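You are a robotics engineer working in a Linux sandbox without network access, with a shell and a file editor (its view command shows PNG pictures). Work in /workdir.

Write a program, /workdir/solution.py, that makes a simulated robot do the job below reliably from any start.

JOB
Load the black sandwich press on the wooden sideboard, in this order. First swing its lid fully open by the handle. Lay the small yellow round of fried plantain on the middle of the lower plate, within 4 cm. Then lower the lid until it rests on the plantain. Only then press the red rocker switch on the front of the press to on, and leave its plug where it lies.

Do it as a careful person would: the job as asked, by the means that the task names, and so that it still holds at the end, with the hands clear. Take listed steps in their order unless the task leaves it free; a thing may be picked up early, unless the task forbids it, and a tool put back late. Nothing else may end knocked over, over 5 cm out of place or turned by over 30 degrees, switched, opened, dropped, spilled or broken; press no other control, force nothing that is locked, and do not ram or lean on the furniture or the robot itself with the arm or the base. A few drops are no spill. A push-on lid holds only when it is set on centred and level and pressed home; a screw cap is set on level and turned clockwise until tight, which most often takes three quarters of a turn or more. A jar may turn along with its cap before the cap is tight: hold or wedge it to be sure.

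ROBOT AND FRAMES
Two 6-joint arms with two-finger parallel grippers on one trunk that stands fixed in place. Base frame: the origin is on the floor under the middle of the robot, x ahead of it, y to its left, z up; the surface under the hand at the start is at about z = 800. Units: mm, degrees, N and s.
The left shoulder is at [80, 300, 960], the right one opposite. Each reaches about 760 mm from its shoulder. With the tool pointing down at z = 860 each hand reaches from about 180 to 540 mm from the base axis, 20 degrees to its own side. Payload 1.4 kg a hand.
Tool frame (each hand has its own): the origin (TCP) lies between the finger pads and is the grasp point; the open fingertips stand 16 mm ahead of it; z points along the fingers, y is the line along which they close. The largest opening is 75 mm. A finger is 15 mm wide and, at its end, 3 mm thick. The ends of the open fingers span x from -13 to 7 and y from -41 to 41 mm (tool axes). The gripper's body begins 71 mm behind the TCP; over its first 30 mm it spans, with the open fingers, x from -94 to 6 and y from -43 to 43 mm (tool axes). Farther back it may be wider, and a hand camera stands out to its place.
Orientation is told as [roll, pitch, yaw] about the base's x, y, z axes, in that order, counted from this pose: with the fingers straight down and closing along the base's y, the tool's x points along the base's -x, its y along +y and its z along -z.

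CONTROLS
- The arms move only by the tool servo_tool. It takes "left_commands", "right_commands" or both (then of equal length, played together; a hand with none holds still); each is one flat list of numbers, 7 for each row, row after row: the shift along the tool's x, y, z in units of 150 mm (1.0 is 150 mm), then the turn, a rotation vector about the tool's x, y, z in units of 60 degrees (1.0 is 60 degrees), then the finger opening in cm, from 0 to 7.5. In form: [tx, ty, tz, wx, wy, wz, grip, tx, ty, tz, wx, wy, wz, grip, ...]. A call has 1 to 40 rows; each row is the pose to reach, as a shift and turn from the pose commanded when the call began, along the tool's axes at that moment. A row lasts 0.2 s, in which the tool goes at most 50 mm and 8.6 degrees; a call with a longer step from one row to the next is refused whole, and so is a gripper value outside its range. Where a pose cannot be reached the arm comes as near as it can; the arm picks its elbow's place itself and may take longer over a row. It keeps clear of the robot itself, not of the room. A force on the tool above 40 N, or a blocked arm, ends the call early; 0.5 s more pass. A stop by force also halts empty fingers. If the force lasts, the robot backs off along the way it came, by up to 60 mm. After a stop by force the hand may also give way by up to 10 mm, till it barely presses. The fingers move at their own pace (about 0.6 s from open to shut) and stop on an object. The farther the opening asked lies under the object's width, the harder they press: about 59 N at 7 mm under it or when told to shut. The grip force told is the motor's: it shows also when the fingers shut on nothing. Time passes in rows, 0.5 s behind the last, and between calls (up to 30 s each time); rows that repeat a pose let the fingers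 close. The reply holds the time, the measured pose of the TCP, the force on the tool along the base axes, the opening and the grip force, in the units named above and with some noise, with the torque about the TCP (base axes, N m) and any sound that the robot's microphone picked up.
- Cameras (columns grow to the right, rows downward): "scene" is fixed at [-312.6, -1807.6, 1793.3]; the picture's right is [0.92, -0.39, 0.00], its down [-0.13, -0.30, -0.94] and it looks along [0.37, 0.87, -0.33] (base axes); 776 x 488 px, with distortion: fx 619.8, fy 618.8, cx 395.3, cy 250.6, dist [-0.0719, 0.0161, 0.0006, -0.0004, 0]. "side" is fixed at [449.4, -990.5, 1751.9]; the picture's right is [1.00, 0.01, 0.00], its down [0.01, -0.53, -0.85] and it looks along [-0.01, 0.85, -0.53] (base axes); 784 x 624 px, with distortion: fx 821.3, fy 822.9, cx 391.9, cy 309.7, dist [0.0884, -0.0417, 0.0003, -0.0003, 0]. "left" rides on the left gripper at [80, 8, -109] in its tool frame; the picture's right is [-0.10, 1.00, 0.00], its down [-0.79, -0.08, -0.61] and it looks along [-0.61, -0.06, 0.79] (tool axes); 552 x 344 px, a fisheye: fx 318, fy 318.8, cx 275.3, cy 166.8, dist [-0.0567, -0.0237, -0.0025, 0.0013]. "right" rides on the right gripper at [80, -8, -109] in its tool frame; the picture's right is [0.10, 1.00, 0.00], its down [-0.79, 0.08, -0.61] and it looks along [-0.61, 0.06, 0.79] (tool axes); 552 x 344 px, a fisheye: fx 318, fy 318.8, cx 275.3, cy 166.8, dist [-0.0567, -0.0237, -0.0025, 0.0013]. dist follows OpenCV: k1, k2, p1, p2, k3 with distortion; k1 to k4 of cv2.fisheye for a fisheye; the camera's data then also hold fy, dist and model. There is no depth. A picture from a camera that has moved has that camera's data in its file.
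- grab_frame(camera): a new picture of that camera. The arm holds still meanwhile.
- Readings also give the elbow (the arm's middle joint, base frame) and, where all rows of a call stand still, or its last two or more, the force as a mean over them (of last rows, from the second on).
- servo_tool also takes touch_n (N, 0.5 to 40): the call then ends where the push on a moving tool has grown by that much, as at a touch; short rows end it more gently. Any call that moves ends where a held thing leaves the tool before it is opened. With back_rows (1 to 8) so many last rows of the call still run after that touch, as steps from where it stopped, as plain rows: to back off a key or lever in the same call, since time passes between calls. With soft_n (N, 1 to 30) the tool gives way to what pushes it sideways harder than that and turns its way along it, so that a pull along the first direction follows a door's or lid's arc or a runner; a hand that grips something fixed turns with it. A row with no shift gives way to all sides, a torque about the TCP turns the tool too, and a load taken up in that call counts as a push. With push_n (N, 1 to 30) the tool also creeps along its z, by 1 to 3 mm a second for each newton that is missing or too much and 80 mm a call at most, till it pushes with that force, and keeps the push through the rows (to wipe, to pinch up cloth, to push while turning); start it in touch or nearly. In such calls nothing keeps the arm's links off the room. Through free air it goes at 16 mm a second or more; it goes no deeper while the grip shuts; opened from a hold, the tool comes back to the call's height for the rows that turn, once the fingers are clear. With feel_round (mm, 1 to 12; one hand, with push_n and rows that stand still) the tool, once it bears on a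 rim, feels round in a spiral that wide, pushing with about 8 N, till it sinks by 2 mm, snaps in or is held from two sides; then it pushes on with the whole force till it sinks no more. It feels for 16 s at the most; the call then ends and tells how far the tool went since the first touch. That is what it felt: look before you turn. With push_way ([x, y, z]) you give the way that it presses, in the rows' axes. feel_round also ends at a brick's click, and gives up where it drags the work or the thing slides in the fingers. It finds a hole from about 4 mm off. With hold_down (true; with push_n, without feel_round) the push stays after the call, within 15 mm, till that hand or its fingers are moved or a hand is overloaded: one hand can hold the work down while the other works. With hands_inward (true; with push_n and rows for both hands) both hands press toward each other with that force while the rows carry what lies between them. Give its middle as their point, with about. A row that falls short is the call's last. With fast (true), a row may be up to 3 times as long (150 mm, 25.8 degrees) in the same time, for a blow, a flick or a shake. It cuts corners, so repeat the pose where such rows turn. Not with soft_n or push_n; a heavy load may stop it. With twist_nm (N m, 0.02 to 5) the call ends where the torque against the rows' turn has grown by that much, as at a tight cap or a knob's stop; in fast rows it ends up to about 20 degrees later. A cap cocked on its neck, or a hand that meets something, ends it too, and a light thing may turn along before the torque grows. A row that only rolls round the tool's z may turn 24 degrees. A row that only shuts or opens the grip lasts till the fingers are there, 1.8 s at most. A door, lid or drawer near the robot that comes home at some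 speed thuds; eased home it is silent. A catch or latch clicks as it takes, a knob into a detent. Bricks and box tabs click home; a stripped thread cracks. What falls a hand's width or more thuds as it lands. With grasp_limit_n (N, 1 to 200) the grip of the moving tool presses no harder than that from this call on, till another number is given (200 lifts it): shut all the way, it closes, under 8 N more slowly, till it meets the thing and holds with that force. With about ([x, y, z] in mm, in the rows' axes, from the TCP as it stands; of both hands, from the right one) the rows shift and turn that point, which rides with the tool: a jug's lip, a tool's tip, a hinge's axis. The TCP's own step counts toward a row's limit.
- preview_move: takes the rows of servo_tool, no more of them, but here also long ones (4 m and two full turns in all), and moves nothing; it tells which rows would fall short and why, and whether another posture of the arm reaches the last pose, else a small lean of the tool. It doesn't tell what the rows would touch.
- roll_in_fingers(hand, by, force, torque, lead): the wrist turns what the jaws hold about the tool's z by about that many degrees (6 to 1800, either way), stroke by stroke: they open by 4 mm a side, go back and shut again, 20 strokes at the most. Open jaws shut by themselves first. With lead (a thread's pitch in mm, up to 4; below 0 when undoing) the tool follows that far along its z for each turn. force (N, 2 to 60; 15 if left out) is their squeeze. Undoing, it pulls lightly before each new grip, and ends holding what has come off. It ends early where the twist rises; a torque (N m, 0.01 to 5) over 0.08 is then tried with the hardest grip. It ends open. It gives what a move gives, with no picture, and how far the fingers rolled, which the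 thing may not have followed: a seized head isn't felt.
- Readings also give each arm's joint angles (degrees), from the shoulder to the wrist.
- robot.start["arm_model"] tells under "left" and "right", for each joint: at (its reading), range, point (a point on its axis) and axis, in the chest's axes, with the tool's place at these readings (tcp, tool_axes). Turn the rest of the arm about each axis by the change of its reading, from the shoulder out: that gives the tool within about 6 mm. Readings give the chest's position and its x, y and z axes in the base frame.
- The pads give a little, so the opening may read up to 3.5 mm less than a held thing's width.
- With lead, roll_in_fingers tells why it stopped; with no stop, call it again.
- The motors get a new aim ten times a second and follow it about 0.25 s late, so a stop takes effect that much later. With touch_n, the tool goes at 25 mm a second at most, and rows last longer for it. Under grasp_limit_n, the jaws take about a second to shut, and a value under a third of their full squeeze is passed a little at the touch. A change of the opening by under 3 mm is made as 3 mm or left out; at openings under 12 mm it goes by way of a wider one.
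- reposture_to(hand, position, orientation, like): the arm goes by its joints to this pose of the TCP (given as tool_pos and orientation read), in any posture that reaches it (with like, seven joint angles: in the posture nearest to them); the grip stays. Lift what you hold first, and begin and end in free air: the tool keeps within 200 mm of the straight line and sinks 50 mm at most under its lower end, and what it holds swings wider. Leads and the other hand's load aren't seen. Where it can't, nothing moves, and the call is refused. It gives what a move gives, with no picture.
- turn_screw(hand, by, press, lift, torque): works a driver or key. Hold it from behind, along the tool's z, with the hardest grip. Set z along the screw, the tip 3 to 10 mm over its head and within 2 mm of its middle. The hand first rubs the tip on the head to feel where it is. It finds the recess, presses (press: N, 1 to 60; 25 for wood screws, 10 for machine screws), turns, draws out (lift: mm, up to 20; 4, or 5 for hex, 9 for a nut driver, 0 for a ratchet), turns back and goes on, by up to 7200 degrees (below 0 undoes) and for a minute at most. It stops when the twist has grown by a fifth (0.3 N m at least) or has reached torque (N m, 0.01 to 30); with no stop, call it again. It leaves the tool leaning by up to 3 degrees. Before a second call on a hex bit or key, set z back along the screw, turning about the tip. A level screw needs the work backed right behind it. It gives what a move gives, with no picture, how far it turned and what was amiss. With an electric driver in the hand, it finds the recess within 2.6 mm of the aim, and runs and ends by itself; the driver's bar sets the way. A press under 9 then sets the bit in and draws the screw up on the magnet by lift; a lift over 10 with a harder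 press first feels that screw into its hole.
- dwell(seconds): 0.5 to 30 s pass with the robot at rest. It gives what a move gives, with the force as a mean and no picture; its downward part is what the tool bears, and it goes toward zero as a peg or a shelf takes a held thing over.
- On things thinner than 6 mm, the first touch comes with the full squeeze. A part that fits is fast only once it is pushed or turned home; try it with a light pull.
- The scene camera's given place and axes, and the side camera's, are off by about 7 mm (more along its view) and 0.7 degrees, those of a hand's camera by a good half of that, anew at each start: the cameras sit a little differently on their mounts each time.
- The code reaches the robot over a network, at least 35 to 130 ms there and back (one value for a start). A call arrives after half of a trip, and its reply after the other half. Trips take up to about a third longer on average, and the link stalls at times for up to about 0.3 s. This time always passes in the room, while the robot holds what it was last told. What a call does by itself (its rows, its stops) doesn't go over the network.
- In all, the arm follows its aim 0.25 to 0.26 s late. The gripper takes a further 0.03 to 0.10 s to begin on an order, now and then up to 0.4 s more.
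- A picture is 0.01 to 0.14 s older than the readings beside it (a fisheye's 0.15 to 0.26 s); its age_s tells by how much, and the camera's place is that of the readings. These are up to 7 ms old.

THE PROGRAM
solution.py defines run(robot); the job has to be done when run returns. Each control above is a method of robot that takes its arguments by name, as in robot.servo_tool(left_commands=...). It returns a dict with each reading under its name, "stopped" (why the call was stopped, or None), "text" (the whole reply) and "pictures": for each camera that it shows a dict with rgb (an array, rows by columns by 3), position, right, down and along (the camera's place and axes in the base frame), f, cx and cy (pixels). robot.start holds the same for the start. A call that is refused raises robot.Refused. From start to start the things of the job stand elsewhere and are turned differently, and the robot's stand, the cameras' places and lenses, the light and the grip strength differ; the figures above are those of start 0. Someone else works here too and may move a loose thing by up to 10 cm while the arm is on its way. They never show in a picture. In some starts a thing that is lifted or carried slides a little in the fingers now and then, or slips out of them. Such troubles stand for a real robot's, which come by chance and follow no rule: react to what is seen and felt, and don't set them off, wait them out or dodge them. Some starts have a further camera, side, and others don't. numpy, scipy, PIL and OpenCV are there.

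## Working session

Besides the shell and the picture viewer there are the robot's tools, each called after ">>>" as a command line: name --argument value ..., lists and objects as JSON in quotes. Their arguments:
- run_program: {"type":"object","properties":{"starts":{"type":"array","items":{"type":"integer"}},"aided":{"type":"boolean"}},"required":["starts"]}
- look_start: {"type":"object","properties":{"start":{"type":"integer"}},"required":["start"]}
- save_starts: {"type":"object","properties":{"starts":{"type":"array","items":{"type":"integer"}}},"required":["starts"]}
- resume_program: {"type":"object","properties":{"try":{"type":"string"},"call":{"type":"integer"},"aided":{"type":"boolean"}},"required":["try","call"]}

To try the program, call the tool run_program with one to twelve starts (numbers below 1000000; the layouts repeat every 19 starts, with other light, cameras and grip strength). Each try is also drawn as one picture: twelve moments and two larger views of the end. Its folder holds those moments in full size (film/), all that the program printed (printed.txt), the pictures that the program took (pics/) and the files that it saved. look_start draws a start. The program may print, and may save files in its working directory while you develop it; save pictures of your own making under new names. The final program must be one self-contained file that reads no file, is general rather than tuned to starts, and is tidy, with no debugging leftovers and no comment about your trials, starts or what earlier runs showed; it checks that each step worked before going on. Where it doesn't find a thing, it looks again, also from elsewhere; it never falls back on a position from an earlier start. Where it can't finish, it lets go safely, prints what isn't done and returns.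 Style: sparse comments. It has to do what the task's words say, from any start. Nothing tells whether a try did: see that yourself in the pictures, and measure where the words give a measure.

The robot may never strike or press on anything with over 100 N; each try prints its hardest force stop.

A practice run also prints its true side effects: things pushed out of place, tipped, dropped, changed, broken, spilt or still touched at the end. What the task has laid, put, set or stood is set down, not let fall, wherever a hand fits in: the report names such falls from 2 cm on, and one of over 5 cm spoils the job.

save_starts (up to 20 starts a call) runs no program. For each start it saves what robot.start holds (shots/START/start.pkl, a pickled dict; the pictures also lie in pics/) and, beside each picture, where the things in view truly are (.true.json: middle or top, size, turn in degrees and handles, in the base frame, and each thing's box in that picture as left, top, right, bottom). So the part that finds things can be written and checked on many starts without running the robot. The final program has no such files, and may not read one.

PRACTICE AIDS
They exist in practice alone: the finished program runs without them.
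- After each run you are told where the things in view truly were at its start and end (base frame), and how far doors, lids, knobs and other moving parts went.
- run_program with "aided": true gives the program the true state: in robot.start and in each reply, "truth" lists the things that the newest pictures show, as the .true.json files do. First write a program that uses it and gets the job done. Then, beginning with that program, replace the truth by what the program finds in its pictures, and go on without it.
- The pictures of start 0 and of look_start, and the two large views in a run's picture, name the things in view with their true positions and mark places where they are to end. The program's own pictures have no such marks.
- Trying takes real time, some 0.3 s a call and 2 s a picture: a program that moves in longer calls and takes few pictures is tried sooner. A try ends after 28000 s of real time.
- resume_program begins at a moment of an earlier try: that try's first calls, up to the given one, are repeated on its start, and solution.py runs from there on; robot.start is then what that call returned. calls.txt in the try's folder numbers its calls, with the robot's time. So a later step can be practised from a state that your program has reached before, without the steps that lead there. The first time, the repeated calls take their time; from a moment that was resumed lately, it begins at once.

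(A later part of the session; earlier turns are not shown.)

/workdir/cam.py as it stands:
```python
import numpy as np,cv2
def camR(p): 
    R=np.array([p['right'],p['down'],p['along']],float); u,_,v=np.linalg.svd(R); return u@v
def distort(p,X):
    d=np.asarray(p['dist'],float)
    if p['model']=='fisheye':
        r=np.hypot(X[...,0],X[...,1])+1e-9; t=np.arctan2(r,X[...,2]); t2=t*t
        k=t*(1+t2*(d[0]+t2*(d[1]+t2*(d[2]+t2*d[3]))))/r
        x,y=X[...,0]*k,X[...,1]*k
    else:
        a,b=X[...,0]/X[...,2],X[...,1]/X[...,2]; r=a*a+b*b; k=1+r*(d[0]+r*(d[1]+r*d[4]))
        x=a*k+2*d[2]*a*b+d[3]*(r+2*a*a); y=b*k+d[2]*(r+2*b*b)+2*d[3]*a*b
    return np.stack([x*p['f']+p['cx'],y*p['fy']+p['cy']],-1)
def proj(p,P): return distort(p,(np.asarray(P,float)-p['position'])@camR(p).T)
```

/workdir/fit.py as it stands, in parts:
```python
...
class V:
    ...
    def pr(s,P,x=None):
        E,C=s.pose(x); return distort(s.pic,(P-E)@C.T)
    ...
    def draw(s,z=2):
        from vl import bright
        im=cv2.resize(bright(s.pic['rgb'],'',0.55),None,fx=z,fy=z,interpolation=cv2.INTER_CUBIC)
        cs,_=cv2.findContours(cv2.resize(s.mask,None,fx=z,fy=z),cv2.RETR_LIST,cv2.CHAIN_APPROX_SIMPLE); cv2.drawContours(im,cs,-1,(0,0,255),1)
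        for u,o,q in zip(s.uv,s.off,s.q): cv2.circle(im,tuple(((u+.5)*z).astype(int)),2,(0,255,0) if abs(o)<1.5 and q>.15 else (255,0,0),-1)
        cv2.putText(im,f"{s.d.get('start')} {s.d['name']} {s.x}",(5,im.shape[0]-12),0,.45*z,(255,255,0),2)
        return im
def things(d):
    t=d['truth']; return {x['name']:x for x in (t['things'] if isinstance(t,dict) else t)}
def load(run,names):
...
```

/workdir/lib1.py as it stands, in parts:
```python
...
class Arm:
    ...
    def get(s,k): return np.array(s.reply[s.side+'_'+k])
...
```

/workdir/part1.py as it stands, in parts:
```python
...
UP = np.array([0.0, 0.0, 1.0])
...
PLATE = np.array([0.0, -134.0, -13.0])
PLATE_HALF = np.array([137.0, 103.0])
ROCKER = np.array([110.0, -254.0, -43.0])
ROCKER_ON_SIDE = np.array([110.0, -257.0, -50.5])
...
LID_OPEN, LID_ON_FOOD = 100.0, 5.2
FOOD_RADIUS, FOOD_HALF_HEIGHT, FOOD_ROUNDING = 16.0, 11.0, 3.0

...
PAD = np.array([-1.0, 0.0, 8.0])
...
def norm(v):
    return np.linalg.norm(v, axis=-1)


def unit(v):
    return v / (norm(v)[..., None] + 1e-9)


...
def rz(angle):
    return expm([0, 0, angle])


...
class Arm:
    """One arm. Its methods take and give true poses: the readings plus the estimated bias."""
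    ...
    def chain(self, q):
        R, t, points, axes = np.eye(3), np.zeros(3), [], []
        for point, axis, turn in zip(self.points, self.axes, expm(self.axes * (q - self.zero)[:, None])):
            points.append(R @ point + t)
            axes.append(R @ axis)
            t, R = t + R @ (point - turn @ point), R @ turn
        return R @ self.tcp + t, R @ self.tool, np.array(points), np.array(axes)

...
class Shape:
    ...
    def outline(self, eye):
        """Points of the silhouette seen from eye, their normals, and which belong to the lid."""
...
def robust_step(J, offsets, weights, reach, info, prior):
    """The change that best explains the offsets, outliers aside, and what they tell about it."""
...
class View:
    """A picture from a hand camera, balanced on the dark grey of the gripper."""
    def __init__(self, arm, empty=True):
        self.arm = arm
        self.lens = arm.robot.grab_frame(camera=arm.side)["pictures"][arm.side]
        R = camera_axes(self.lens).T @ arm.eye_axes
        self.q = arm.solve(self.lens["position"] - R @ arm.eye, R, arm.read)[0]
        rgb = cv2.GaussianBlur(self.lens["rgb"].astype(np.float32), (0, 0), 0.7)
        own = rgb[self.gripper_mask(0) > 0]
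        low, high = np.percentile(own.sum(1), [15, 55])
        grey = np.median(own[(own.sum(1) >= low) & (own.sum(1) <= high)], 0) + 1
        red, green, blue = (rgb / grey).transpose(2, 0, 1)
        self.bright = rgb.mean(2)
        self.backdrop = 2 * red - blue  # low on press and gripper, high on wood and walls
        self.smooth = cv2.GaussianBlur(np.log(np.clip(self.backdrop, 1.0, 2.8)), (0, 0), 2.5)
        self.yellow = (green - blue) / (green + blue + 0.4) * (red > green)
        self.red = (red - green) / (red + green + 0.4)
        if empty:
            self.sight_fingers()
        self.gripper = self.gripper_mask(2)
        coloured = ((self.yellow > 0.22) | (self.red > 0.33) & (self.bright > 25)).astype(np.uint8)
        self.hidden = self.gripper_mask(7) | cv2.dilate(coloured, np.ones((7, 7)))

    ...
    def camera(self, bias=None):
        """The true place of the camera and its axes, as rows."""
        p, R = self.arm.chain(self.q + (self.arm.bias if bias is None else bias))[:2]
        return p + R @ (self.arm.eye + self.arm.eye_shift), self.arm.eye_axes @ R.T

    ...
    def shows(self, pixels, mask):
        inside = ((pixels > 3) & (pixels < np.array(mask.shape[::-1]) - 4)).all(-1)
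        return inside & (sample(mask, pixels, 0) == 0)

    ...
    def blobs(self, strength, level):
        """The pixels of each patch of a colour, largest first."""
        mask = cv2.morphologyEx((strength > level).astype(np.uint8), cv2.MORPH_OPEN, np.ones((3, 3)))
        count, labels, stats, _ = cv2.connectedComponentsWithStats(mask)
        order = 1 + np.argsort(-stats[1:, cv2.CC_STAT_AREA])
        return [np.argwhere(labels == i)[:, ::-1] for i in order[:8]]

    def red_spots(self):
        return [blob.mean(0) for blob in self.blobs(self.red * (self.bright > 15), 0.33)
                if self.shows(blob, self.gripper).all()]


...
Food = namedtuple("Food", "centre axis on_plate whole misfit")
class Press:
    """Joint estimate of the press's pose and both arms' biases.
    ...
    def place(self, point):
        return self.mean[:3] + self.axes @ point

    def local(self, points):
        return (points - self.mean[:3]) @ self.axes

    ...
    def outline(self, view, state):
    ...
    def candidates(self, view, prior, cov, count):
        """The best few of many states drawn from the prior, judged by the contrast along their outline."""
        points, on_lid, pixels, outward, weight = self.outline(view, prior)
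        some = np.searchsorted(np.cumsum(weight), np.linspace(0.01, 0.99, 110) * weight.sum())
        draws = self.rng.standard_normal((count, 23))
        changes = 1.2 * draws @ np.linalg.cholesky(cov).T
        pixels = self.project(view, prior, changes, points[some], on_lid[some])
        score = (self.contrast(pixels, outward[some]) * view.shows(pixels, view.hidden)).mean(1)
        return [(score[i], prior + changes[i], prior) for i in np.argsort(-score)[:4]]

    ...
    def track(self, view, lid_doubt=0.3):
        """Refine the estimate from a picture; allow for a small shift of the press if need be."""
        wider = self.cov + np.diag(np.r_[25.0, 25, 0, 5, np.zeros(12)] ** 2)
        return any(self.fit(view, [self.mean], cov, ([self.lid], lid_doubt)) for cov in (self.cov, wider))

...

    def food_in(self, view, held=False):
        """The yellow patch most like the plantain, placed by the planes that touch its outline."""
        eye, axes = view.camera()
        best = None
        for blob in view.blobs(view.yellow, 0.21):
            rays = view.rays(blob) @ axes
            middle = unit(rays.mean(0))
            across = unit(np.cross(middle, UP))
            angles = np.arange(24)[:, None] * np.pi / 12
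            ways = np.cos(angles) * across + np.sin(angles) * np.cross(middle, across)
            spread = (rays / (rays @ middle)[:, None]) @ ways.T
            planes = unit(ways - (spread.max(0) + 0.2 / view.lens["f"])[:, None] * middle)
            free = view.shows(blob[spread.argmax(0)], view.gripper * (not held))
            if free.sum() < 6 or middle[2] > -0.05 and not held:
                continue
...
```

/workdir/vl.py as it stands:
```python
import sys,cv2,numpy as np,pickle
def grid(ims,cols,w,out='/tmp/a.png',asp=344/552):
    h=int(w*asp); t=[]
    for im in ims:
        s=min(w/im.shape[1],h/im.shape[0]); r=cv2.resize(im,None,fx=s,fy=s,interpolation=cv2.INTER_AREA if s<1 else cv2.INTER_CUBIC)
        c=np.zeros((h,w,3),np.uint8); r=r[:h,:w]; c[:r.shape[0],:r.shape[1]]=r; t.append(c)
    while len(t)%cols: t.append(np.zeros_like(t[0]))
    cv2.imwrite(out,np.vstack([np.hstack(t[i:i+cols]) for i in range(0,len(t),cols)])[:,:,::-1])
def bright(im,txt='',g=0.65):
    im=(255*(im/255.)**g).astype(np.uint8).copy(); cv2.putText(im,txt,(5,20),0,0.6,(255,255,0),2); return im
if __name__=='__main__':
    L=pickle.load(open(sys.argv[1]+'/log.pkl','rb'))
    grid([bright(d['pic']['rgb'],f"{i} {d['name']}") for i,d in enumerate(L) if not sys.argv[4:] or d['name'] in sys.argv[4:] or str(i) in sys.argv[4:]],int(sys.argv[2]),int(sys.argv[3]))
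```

```bash
cd /workdir && sed -i 's/score = (self.contrast(pixels, outward\[some\])/score = (view.contrast(pixels, outward[some])/' part1.py && export OMP_NUM_THREADS=1; time python3 t10.py 15 18 7
```

```text
15 r1 4.9s eye [0.2 0.1 0.1] True n1 sh 0.91 len 56 lid 0.0 err [-0.8  6.8 -0.3  0.2] rk [-0.1 -1.5] food [-3.1 -1.5  4.4] 1.0 01 0.32
15 l1 1.4s eye [ 0.3  0.1 -0. ] True n1 sh 0.97 len 138 lid 0.2 err [-1.5  4.2 -0.4  0.7]
15 l2 1.3s eye [0.3 0.1 0.1] True n1 sh 0.85 len 138 lid 0.1 err [-3.2  4.1 -0.4  0.1]
15 l3 3.0s eye [0.2 0.  0.2] False n2
15 r2 2.0s eye [0.2 0.1 0.1] True n1 sh 0.81 len 55 lid 100.5 err [-1.8  5.3 -0.4  0.4] rk [ 0.1 -1.7] food [-0.5  1.5  0.6] 1.0 01 0.24
15 p1 0.0s eye [0.3 0.1 0.1] food [ 0.1 -2.7  5.7] 1.0 01 0.54
15 p2 0.0s eye [0.2 0.1 0.2] food [ 4.4 -1.5  3.5] 1.0 01 0.36
15 p3 0.0s eye [0.2 0.1 0.2] food [ 6.7 -0.1  1.9] 1.0 01 0.31
15 p4 0.0s eye [0.2 0.1 0.2] food [13.   2.   0.1] 1.0 01 0.96
15 p5 0.0s eye [0.2 0.1 0.2] food [13.8  0.2 -0.2] 1.0 01 0.86
15 q1 1.9s eye [0.2 0.1 0.2] True n1 sh 0.91 len 118 lid 100.5 err [-0.9  5.7 -0.4  0.6] rk [ 0.1 -1.8] food [ 9.6  7.2 -3.8] 1.0 11 0.96
15 q2 1.5s eye [0.2 0.1 0.2] True n1 sh 0.74 len 110 lid 100.3 err [-0.9  3.6 -0.6  0.5] food [7.8 8.8 1. ] 1.0 01 1.17
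15 q3 0.0s eye [0.2 0.1 0.2] food [3.3 4.5 1.7] 1.0 11 1.50
15 q4 1.6s eye [0.2 0.1 0.2] True n1 sh 0.94 len 135 lid 100.3 err [-0.8  3.6 -0.6  0.6] rk [-0.3 -1.8] food [-13.2 -14.9  10.2] 1.0 11 1.42
15 q5 1.6s eye [0.2 0.1 0.1] True n1 sh 0.83 len 78 lid 100.3 err [-0.9  3.7 -0.6  0.7] rk [-0.6 -1.7] food [ -23.2 -127.4   30.3] 0.0 11 1.63
15 s0 2.1s eye [0.2 0.1 0.4] True n2 sh 0.85 len 35 lid 5.4 err [-0.9 -0.3 -0.6 -1.9]
15 s1 1.3s eye [0.2 0.1 0.4] True n1 sh 0.85 len 61 lid 5.5 err [-0.6  1.1 -0.6 -1.9] rk [-0.2  0. ]
15 s2 1.5s eye [0.2 0.1 0.4] True n1 sh 0.67 len 74 lid 5.7 err [-2.1  1.2 -0.6 -1.7] rk [-0.1 -0.8]
15 s3 1.4s eye [0.2 0.1 0.4] True n1 sh 0.73 len 83 lid 5.7 err [-2.6  1.2 -0.6 -1.7]
18 r1 3.8s eye [-0.1 -0.1 -0.4] True n1 sh 0.93 len 78 lid -0.0 err [20.6 -2.8 -0.2 -2.5] rk [-0.7 -1.1] nofood
18 l1 1.4s eye [ 0.1 -0.8  0.4] True n1 sh 0.96 len 119 lid -0.1 err [10.4 -2.  -0.5 -1.1]
18 l2 1.3s eye [ 0.1 -0.7  0.2] True n1 sh 0.74 len 114 lid -0.0 err [19.3 -7.9 -0.3 -1.1] rk [-0.1 -3.7]
18 l3 1.5s eye [ 0.  -0.7  0.3] True n1 sh 0.80 len 65 lid 0.2 err [14.1 -7.3  0.3  0.1] rk [ 1.1 -3.8]
18 r2 1.6s eye [-0.1 -0.1 -0.5] True n1 sh 0.82 len 83 lid 100.9 err [14.8 -5.5  0.2 -0.3] rk [-0.  -0.5] nofood
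18 p1 0.0s eye [-0.2 -0.2 -0.6] food [ 6.5 -1.5  8.9] 1.0 01 0.68
18 p2 0.0s eye [-0.2 -0.1 -0.5] food [10.4 -1.   8.6] 1.0 01 0.65
18 p3 0.0s eye [-0.2 -0.1 -0.4] food [14.3  2.   1.8] 1.0 01 0.29
18 p4 0.0s eye [-0.2 -0.1 -0.4] food [16.6  2.6  1.7] 1.0 01 0.79
18 p5 0.0s eye [-0.2 -0.1 -0.4] food [16.9  2.3  4.9] 1.0 01 0.77
18 q1 1.6s eye [-0.2 -0.1 -0.4] True n1 sh 0.94 len 124 lid 100.9 err [12.9 -7.3  0.3 -1.1] rk [ 0.2 -1.2] food [10.  -2.9 -1.7] 1.0 11 0.83
18 q2 1.8s eye [-0.2 -0.1 -0.4] True n1 sh 0.88 len 120 lid 100.9 err [13.1 -6.9  0.3 -1.1] food [12.1 -4.4 -2.9] 1.0 11 0.71
18 q3 0.0s eye [-0.2 -0.1 -0.4] food [11.4 -5.1 -3.5] 1.0 11 0.77
18 q4 1.7s eye [-0.2 -0.1 -0.5] True n1 sh 0.95 len 137 lid 100.9 err [13.3 -7.1  0.3 -1.1] rk [-0.5 -1.5] food [-10.6 -32.8  17. ] 1.0 11 1.78
18 q5 1.4s eye [-0.  -0.  -0.6] True n1 sh 0.84 len 78 lid 100.9 err [13.  -7.4  0.2 -1.1] rk [-0.6 -1. ] nofood
18 s0 1.4s eye [-0.2 -0.1  0.1] True n1 sh 0.87 len 53 lid 5.1 err [13.3 -9.1  0.2 -1.4] rk [-2.8 -0.1]
18 s1 1.1s eye [-0.2 -0.1  0.3] True n1 sh 0.79 len 62 lid 5.1 err [12.9 -8.6  0.2 -1.3] rk [-2.8  0.1]
18 s2 1.3s eye [-0.3 -0.1  0.5] True n1 sh 0.81 len 82 lid 5.1 err [12.9 -8.   0.1 -1.2] rk [-3.7 -0.4]
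18 s3 1.2s eye [-0.3 -0.1  0.5] True n1 sh 0.83 len 84 lid 5.2 err [13.1 -7.6  0.  -1.2] rk [-4.  -0.8]
7 r1 4.3s eye [0.  0.2 0.3] True n1 sh 0.90 len 59 lid 0.5 err [ 9.  -5.5 -0.1  0.9] rk [-0.2 -0.6] food [ -1.7 -17.6  13.9] 1.0 01 0.75
7 l1 1.7s eye [0.8 1.  0.1] True n1 sh 0.94 len 125 lid 0.6 err [ 1.1 -1.2 -0.8  1.1]
7 l2 1.3s eye [ 0.9  1.  -0. ] True n1 sh 0.84 len 132 lid 0.6 err [-1.8  0.9 -0.8  0.5] rk [-2.5 -3.9]
7 l3 1.4s eye [0.6 0.9 0.1] True n1 sh 0.81 len 51 lid 0.5 err [-5.4  2.5 -0.4  1.2] rk [ 0.4 -0.3]
7 r2 1.8s eye [-0.1  0.2  0.4] True n1 sh 0.83 len 54 lid 100.0 err [-4.6  2.2 -0.4  0.7] rk [ 0.4 -0.1] food [-10.2 -11.6  13.8] 1.0 01 0.77
7 p1 0.0s eye [0.1 0.3 0.2] food [-9.5  1.7  4.7] 1.0 01 0.48
7 p2 0.1s eye [0.1 0.4 0.2] food [-1.1  3.8  0.4] 1.0 01 0.27
7 p3 0.0s eye [0.  0.4 0.3] food [-0.8  4.9 -4.3] 1.0 01 0.81
7 p4 0.0s eye [0.  0.4 0.3] food [-0.9  4.9 -4.4] 1.0 01 0.83
7 p5 0.0s eye [ 0.   0.4 -0.1] nofood
7 q1 1.7s eye [0.  0.3 0. ] True n1 sh 0.93 len 125 lid 100.0 err [-6.7  1.4 -0.2  0.2] rk [-0.6 -1.3] nofood
7 q2 1.9s eye [0.1 0.4 0. ] True n1 sh 0.75 len 103 lid 99.9 err [-6.2  1.2 -0.3  0.2] nofood
7 q3 0.0s eye [ 0.2  0.4 -0.1] nofood
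7 q4 1.9s eye [ 0.5  0.4 -0.3] True n1 sh 0.95 len 151 lid 99.9 err [-6.3  1.  -0.4  0.2] rk [-0.5 -1.5] nofood
7 q5 1.5s eye [-0.   0.3  0.3] True n1 sh 0.82 len 69 lid 99.9 err [-6.3  0.8 -0.4  0.1] rk [-0.3 -1.4] nofood
7 s0 2.1s eye [ 0.2  0.4 -0.1] False n2
7 s1 2.5s eye [ 0.2  0.4 -0.2] False n2
7 s2 2.5s eye [ 0.3  0.5 -0.4] False n2
7 s3 2.7s eye [ 0.4  0.5 -0.5] False n2
real	1m16.396s
user	1m11.050s
sys	0m5.393s
```

```bash
cd /workdir && cat > t11.py <<'E'
from fit import *
from vl import *
import json
Vs=pickle.load(open('/tmp/Vs.pkl','rb'))
grid([v.draw()[:400,350:1050] for v in Vs if v.d['name']=='l3']+[v.draw()[:400,400:1100] for v in Vs if v.d['name']=='s2'][:4],3,660,asp=4/7)
E
python3 t11.py
```

```text
(no output)
```

View /tmp/a.png

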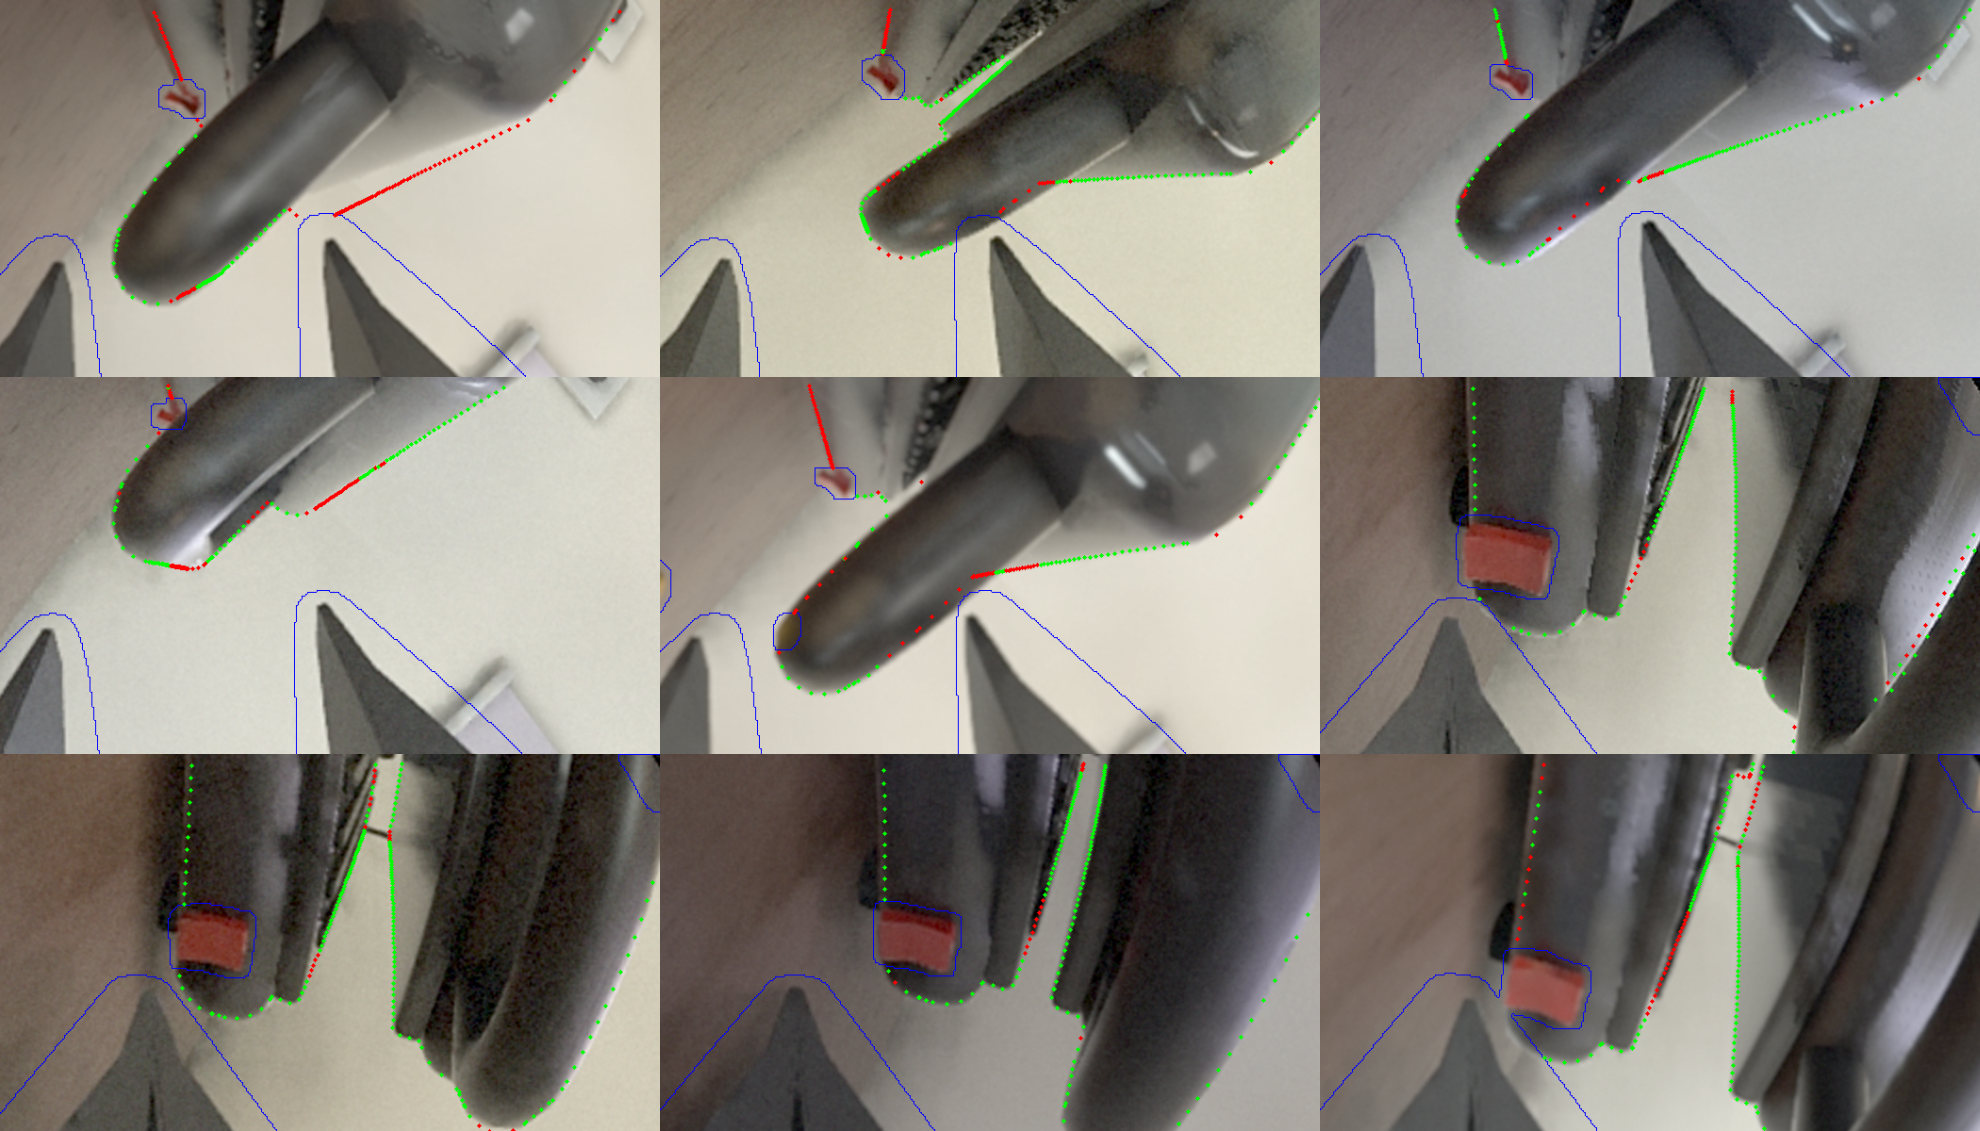

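```bash
cd /workdir && cat > t12.py <<'E'
# cache calibrated views (press pinned to truth)
import pickle,sys,numpy as np
import part1 as S
from fit import things
class Rb:
    def grab_frame(s,camera): return {'pictures':{camera:s.pic}}
out=[]
for s in (15,18,7,16,4):
    rb=Rb(); rb.start=pickle.load(open(f'shots/{s}/start.pkl','rb')); arms=[S.Arm(rb,h) for h in('left','right')]; pr=S.Press(arms); arm=arms[1]
    L=[d for d in pickle.load(open(f'runs/009_start{s}/log.pkl','rb')) if d['cam']=='right']
    def view(d,empty=True):
        rb.pic=d['pic']; arm.reply={'right_opening':d['opening']}; arm.read=d['q'][[0,1,3,4,5,6]]; return S.View(arm,empty)
    pr.mean[:4]=[*things(L[0])['sandwich press plate']['pivot'],-10]; pr.cov[:4,:4]=np.diag([.3,.3,.1,.05])
    for d in L:
        if d['name'] in('r1','r2','q1','q2','q4','q5'):
            pr.lid=0 if d['name']=='r1' else 100; pr.track(view(d,d['name'] not in('q1','q2')))
    out.append((s,pr.mean,pr.cov,arm.eye_shift,arm.eye_info))
pickle.dump(out,open('/tmp/cal.pkl','wb'))
E
cat > t13.py <<'E'
import pickle,sys,numpy as np
import part1 as S
from fit import things
np.set_printoptions(precision=1,suppress=True,linewidth=190)
class Rb:
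    def grab_frame(s,camera): return {'pictures':{camera:s.pic}}
for a in sys.argv[1:]: exec('S.'+a)
res={}
for s,mean,cov,es,ei in pickle.load(open('/tmp/cal.pkl','rb')):
    rb=Rb(); rb.start=pickle.load(open(f'shots/{s}/start.pkl','rb')); arms=[S.Arm(rb,h) for h in('left','right')]; pr=S.Press(arms); arm=arms[1]
    pr.mean,pr.cov,arm.eye_shift,arm.eye_info=mean,cov,es,ei; arm.bias=mean[10:16]
    for d in pickle.load(open(f'runs/009_start{s}/log.pkl','rb')):
        n=d['name']
        if n[0] not in 'rpq' or n=='r1' or s==7 and n not in('r2','p1','p2'): continue
        rb.pic=d['pic']; arm.reply={'right_opening':d['opening']}; arm.read=d['q'][[0,1,3,4,5,6]]; v=S.View(arm,False)
        f=pr.food_in(v,n in('p4','p5','q1','q2','q3')); t=things(d).get('fried plantain round')
        res.setdefault(n,[]).append(f'{f.centre-t["centre"]}{f.axis[2]:.0f}{f.on_plate:d}{f.whole:d} {f.misfit:.1f}'.ljust(30) if f and t else 'none'.ljust(30))
for n,r in res.items(): print(n,*r)
E
python3 - <<'E'
s=open('/workdir/part1.py').read()
s=s.replace("""        self.yellow = (green - blue) / (green + blue + 0.4) * (red > green)
""","""        self.tint = (green - blue) * (red > green)
        self.yellow = self.tint / (green + blue + 0.4)
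""")
s=s.replace("""        for blob in view.blobs(view.yellow, 0.21):
            rays = view.rays(blob) @ axes
""","""        for blob in view.yellow_patches():
            rays = view.rays(blob) @ axes
""")
s=s.replace("""    def red_spots(self):""","""    def yellow_patches(self):
        \"\"\"Yellow blobs cut at half their own strength, which leaves out their reflections.\"\"\"
        patches = []
        for blob in self.blobs(self.yellow, 0.21):
            inside = np.zeros(self.yellow.shape, np.uint8)
            inside[blob[:, 1], blob[:, 0]] = 1
            near = cv2.dilate(inside, np.ones((5, 5))) > 0
            around = (cv2.dilate(inside, np.ones((13, 13))) > 0) & ~near
            level = (np.median(self.yellow[inside > 0]) + np.median(self.yellow[around])) / 2
            lit = self.tint > 0.45 * np.percentile(self.tint[inside > 0], 70)
            patches += self.blobs(self.yellow * near * lit, level)[:1]
        return patches

    def red_spots(self):""")
s=s.replace("ROCKER = np.array([110.0, -254.0, -43.0])","ROCKER = np.array([110.0, -255.0, -43.5])")
open('/workdir/part1.py','w').write(s)
E
export OMP_NUM_THREADS=1; python3 t12.py; python3 t13.py; python3 t13.py FOOD_ROUNDING=1.5 | head -4
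```

```text
r2 [ 2.3  5.4 -5.7]101 0.4        none                           [-2.3 -5.3  2.5]101 0.3        [-3.   4.8 -4.6]101 0.7        [-2.4 -3.4 -0.1]101 0.3       
p1 [ 2.7 -1.8 -2. ]101 0.3        [-2.4 -1.2 -2.7]101 0.3        [-4.1 -3.8 -1.7]101 0.4        [ 1.5 -2.2 -1.9]101 0.3        [ 1.4 -3.2 -0.9]101 0.3       
p2 [ 5.6 -1.2 -1. ]101 0.2        [ 1.3 -1.2 -1.3]101 0.2        [ 4.  -2.5 -0.4]101 0.3        [ 6.4 -0.9 -3.8]101 0.5        [ 4.2 -1.5  0.2]101 0.2       
p3 [ 6.4 -0.3 -1. ]101 0.4        [ 2.2  0.6 -3. ]101 0.5        [10.3  0.5 -4.2]101 1.0        [ 5.3 -0.3 -1.1]101 0.5       
p4 [16.2  2.7 -4.9]101 1.5        [11.   3.5 -6. ]101 1.3        [20.9  6.4 -8.2]101 1.5        [12.8  3.3 -3.9]101 1.2       
p5 [17.7  1.2 -6.2]101 1.7        [11.   3.2 -5.8]101 1.7        [19.8  5.2 -9.3]101 1.6        [18.2  6.2 -7.1]101 1.7       
q1 [13.   6.3 -4.8]111 1.7        [ 5.9  6.1 -3.1]111 1.6        [14.6  7.8 -4.7]111 1.7        [11.6  6.6 -6. ]111 1.6       
q2 [15.6  9.7  2.9]101 1.9        [10.4  9.1 -3.7]111 1.7        [15.8 11.4  3.8]101 1.6        [14.5  9.4 -2.2]101 1.2       
q3 none                           [10.4  8.9 -4.2]111 1.3        none                           [12.6  8.2 -0.1]111 1.3       
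q4 [ 4.5 -1.4 -1.3]111 0.5        [-1.2 -5.   2.8]111 0.4        [ 4.9 -3.8  1. ]111 0.3        [ 1.2 -4.9  0.2]111 0.4       
q5 [ -24.2 -134.    35.2]011 1.9  [ -28.2 -139.2   36.9]011 1.9  [ -7.3 -16.2   5.3]011 0.7     [-3.3 -9.5  5.8]111 0.4       
r2 [  5.8  10.  -10.3]101 0.6     none                           [ 0.2 -1.3 -2.1]101 0.3        [-3.   9.1 -8.6]101 0.9        [-0.6  2.7 -4.8]101 0.4       
p1 [ 4.4 -1.2 -5.2]101 0.5        [-0.8 -0.5 -5.8]101 0.6        [-2.4 -3.3 -4.8]101 0.5        [ 3.1 -1.2 -5.2]101 0.5        [ 2.8 -2.2 -4. ]101 0.5       
p2 [ 9.7  0.  -3.4]101 0.4        [ 5.3  0.3 -3.8]101 0.4        [ 8.5 -1.3 -3.1]101 0.4        [10.   1.3 -6.4]101 0.8        [ 7.8  0.7 -2.2]101 0.3       
p3 [10.1  0.9 -2.2]101 0.5        [ 5.9  2.1 -4.3]101 0.7        [12.2  1.6 -5.3]101 1.6        [ 8.3  1.6 -2.1]101 0.6       
```

```bash
cd /workdir && python3 - <<'E'
s=open('/workdir/part1.py').read()
i=s.index("    def food_in(self")
s=s[:i]+'''    def food_in(self, view):
        """The yellow patch most like the plantain, placed by the planes that touch its outline."""
        eye, axes = view.camera()
        found = []
        for patch in view.yellow_patches():
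            rays = view.rays(patch) @ axes
            middle = unit(rays.mean(0))
            across = unit(np.cross(middle, UP))
            angles = np.arange(24)[:, None] * np.pi / 12
            ways = np.cos(angles) * across + np.sin(angles) * np.cross(middle, across)
            spread = (rays / (rays @ middle)[:, None]) @ ways.T
            planes = unit(ways - (spread.max(0) + 0.35 / view.lens["f"])[:, None] * middle)
            free = view.shows(patch[spread.argmax(0)], view.gripper)
            if free.sum() < 6 or middle[2] > -0.05:
                continue
            plate = self.place(PLATE)[2]
            over_plate = self.local(eye + middle * (plate + FOOD_HALF_HEIGHT - eye[2]) / middle[2]) - PLATE
            on_plate = bool((abs(over_plate[:2]) < PLATE_HALF).all())
            for axis in [UP] + [rz(angle)[0] for angle in range(0, 180, 10)]:
                tilt = abs(planes @ axis)
                extent = (FOOD_ROUNDING + (FOOD_HALF_HEIGHT - FOOD_ROUNDING) * tilt
                          + (FOOD_RADIUS - FOOD_ROUNDING) * np.sqrt(1 - tilt ** 2))
                height = (plate if on_plate else self.table) + (FOOD_HALF_HEIGHT if axis[2] else FOOD_RADIUS)
                expected = eye + middle * (height - eye[2]) / middle[2]
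                loose = 0.015 * norm(expected - eye) / -middle[2]
                scale = view.lens["f"] / norm(expected - eye)
                offsets = scale * (planes @ (eye - expected) - extent)
                step = robust_step(scale * planes, offsets, 0.3 * free, 5, np.eye(3) / loose ** 2, np.zeros(3))[0]
                rest = abs(offsets - scale * planes @ step)[free]
                misfit = np.minimum(rest, 4).mean() / (0.6 + 0.25 * scale) + (norm(step) / loose / 4) ** 2
                misfit += (0 if axis[2] else 0.25) + 0.5 * (1 - free.mean())
                if misfit < 2:
                    found.append(Food(expected + step, axis, on_plate, free.all(), misfit))
        return min(found, key=lambda food: food.misfit, default=None)
'''
s=s.replace("""    def red_spots(self):""","""    def held_food(self):
        \"\"\"The middle of the plantain between the fingers in the tool frame, or None.\"\"\"
        eye = self.arm.eye + self.arm.eye_shift
        for patch in self.yellow_patches()[:1]:
            centre = eye + unit(self.rays(patch).mean(0)) @ self.arm.eye_axes * norm(PAD - eye)
            if len(patch) > 1200 and norm(centre - PAD) < 25:
                return centre
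        return None

    def red_spots(self):""")
s=s.replace("16.0, 11.0, 3.0","16.0, 11.0, 3.5")
open('/workdir/part1.py','w').write(s)
s=open('/workdir/t13.py').read()
s=s.replace("f=pr.food_in(v,n in('p4','p5','q1','q2','q3')); t=things(d).get('fried plantain round')","""t=things(d).get('fried plantain round')
        if n in('p4','p5','q1','q2','q3'):
            c=v.held_food(); p,R=arm.chain(v.q+arm.bias)[:2]; res.setdefault(n,[]).append(f'{c} {p+R@c-t["centre"]}'.ljust(36) if c is not None else 'none'); continue
        f=pr.food_in(v)""")
open('/workdir/t13.py','w').write(s)
E
export OMP_NUM_THREADS=1; python3 t13.py; python3 t13.py FOOD_ROUNDING=4.5 | head -4
```

```text
r2 [-0.9  1.1 -1.4]101 0.3        none                           [-2.8 -6.1  3.5]101 0.4        [-3.   0.9 -0.9]101 0.6        [-3.3 -6.3  2.2]101 0.4       
p1 [ 1.7 -2.1 -0.1]101 0.3        [-3.5 -1.7 -0.6]101 0.3        [-5.  -4.2  0.1]101 0.4        [ 0.6 -2.8 -0. ]101 0.3        [ 0.6 -3.7  0.6]101 0.3       
p2 [ 3.6 -1.8  0.3]101 0.2        [-0.9 -2.   0. ]101 0.2        [ 2.  -3.1  0.8]101 0.3        [ 4.  -2.4 -2.1]101 0.5        [ 2.6 -2.5  1.3]101 0.3       
p3 [ 4.6 -0.8 -0.4]101 0.4        [ 0.  -0.2 -2.2]101 0.5        [ 7.3 -1.3 -3.2]101 1.3        [ 3.7 -1.3 -0.5]101 0.5       
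p4 [ 5.4  0.3 12.1] [-0.7 -2.1 -0.9]    [1.  0.8 9.2] [-5.4 -1.7 -2.4]       [ 7.6  1.2 13.4] [ 0.9 -5.1 -2.8]    [ 5.3 -0.5 12.2] [ 0.2 -4.3 -0.4]   
p5 [ 5.9  0.3 12.5] [-0.6 -4.3 -1.2]    [1.9 1.  9.8] [-4.7 -2.1 -3.1]       [ 8.1  0.9 13.7] [ 1.4 -5.7 -3.7]    [ 6.5 -0.3 13. ] [ 0.3 -4.9 -1.7]   
q1 [ 6.1  0.5 12.5] [ 0.8 -4.8 -0.2]    [1.4 0.9 9.5] [-3.6 -2.8 -1. ]       [ 7.6  1.  13.4] [ 1.7 -5.5  1.3]    [ 6.4 -0.2 12.9] [ 0.4 -5.8 -1. ]   
q2 [ 6.1  0.6 12.5] [ 1.5 -3.5  2.4]    [1.5 1.  9.5] [-2.  -3.1 -0.1]       [ 7.3  1.  13.3] [ 2.7 -3.1  5.5]    [ 6.2 -0.2 12.8] [ 2.1 -4.5  2.8]   
q3 [ 5.7  0.7 12.3] [ 1.6 -3.1  3.7]    [0.9 1.1 9.2] [-2.4 -3.3 -0.1]       [ 6.8  0.9 12.9] [ 2.9 -3.1  5.5]    [ 5.7 -0.2 12.4] [ 1.7 -4.   4. ]   
q4 [ 2.  -4.6  0.8]111 0.5        [-2.5 -6.7  4. ]111 0.5        [ 3.  -6.3  2.6]111 0.4        [-0.9 -7.6  2. ]111 0.4       
q5 none                           none                           [ -8.2 -22.2   7.2]011 0.7     [ -3.8 -12.5   6.7]111 0.5    
r2 [-2.3 -0.9  0.6]101 0.3        none                           [-3.6 -7.5  5.1]101 0.6        [-3.  -0.8  0.7]101 0.6        [-4.  -8.7  4. ]101 0.5       
p1 [ 1.  -2.4  1.5]101 0.4        [-4.3 -2.   0.9]101 0.3        [-5.7 -4.4  1.6]101 0.5        [-0.1 -3.3  1.5]101 0.4        [-0.1 -4.2  2.2]101 0.4       
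p2 [ 1.3 -2.6  1.7]101 0.4        [-3.2 -2.9  1.5]101 0.3        [-0.4 -3.7  2.3]101 0.5        [ 1.9 -3.5 -0.6]101 0.5        [ 0.5 -3.7  2.6]101 0.4       
p3 [ 2.3 -1.6  0.3]101 0.5        [-2.4 -1.2 -1.4]101 0.5        [ 5.8 -2.1 -2.5]101 1.0        [ 1.7 -2.6  0.1]101 0.6       
```

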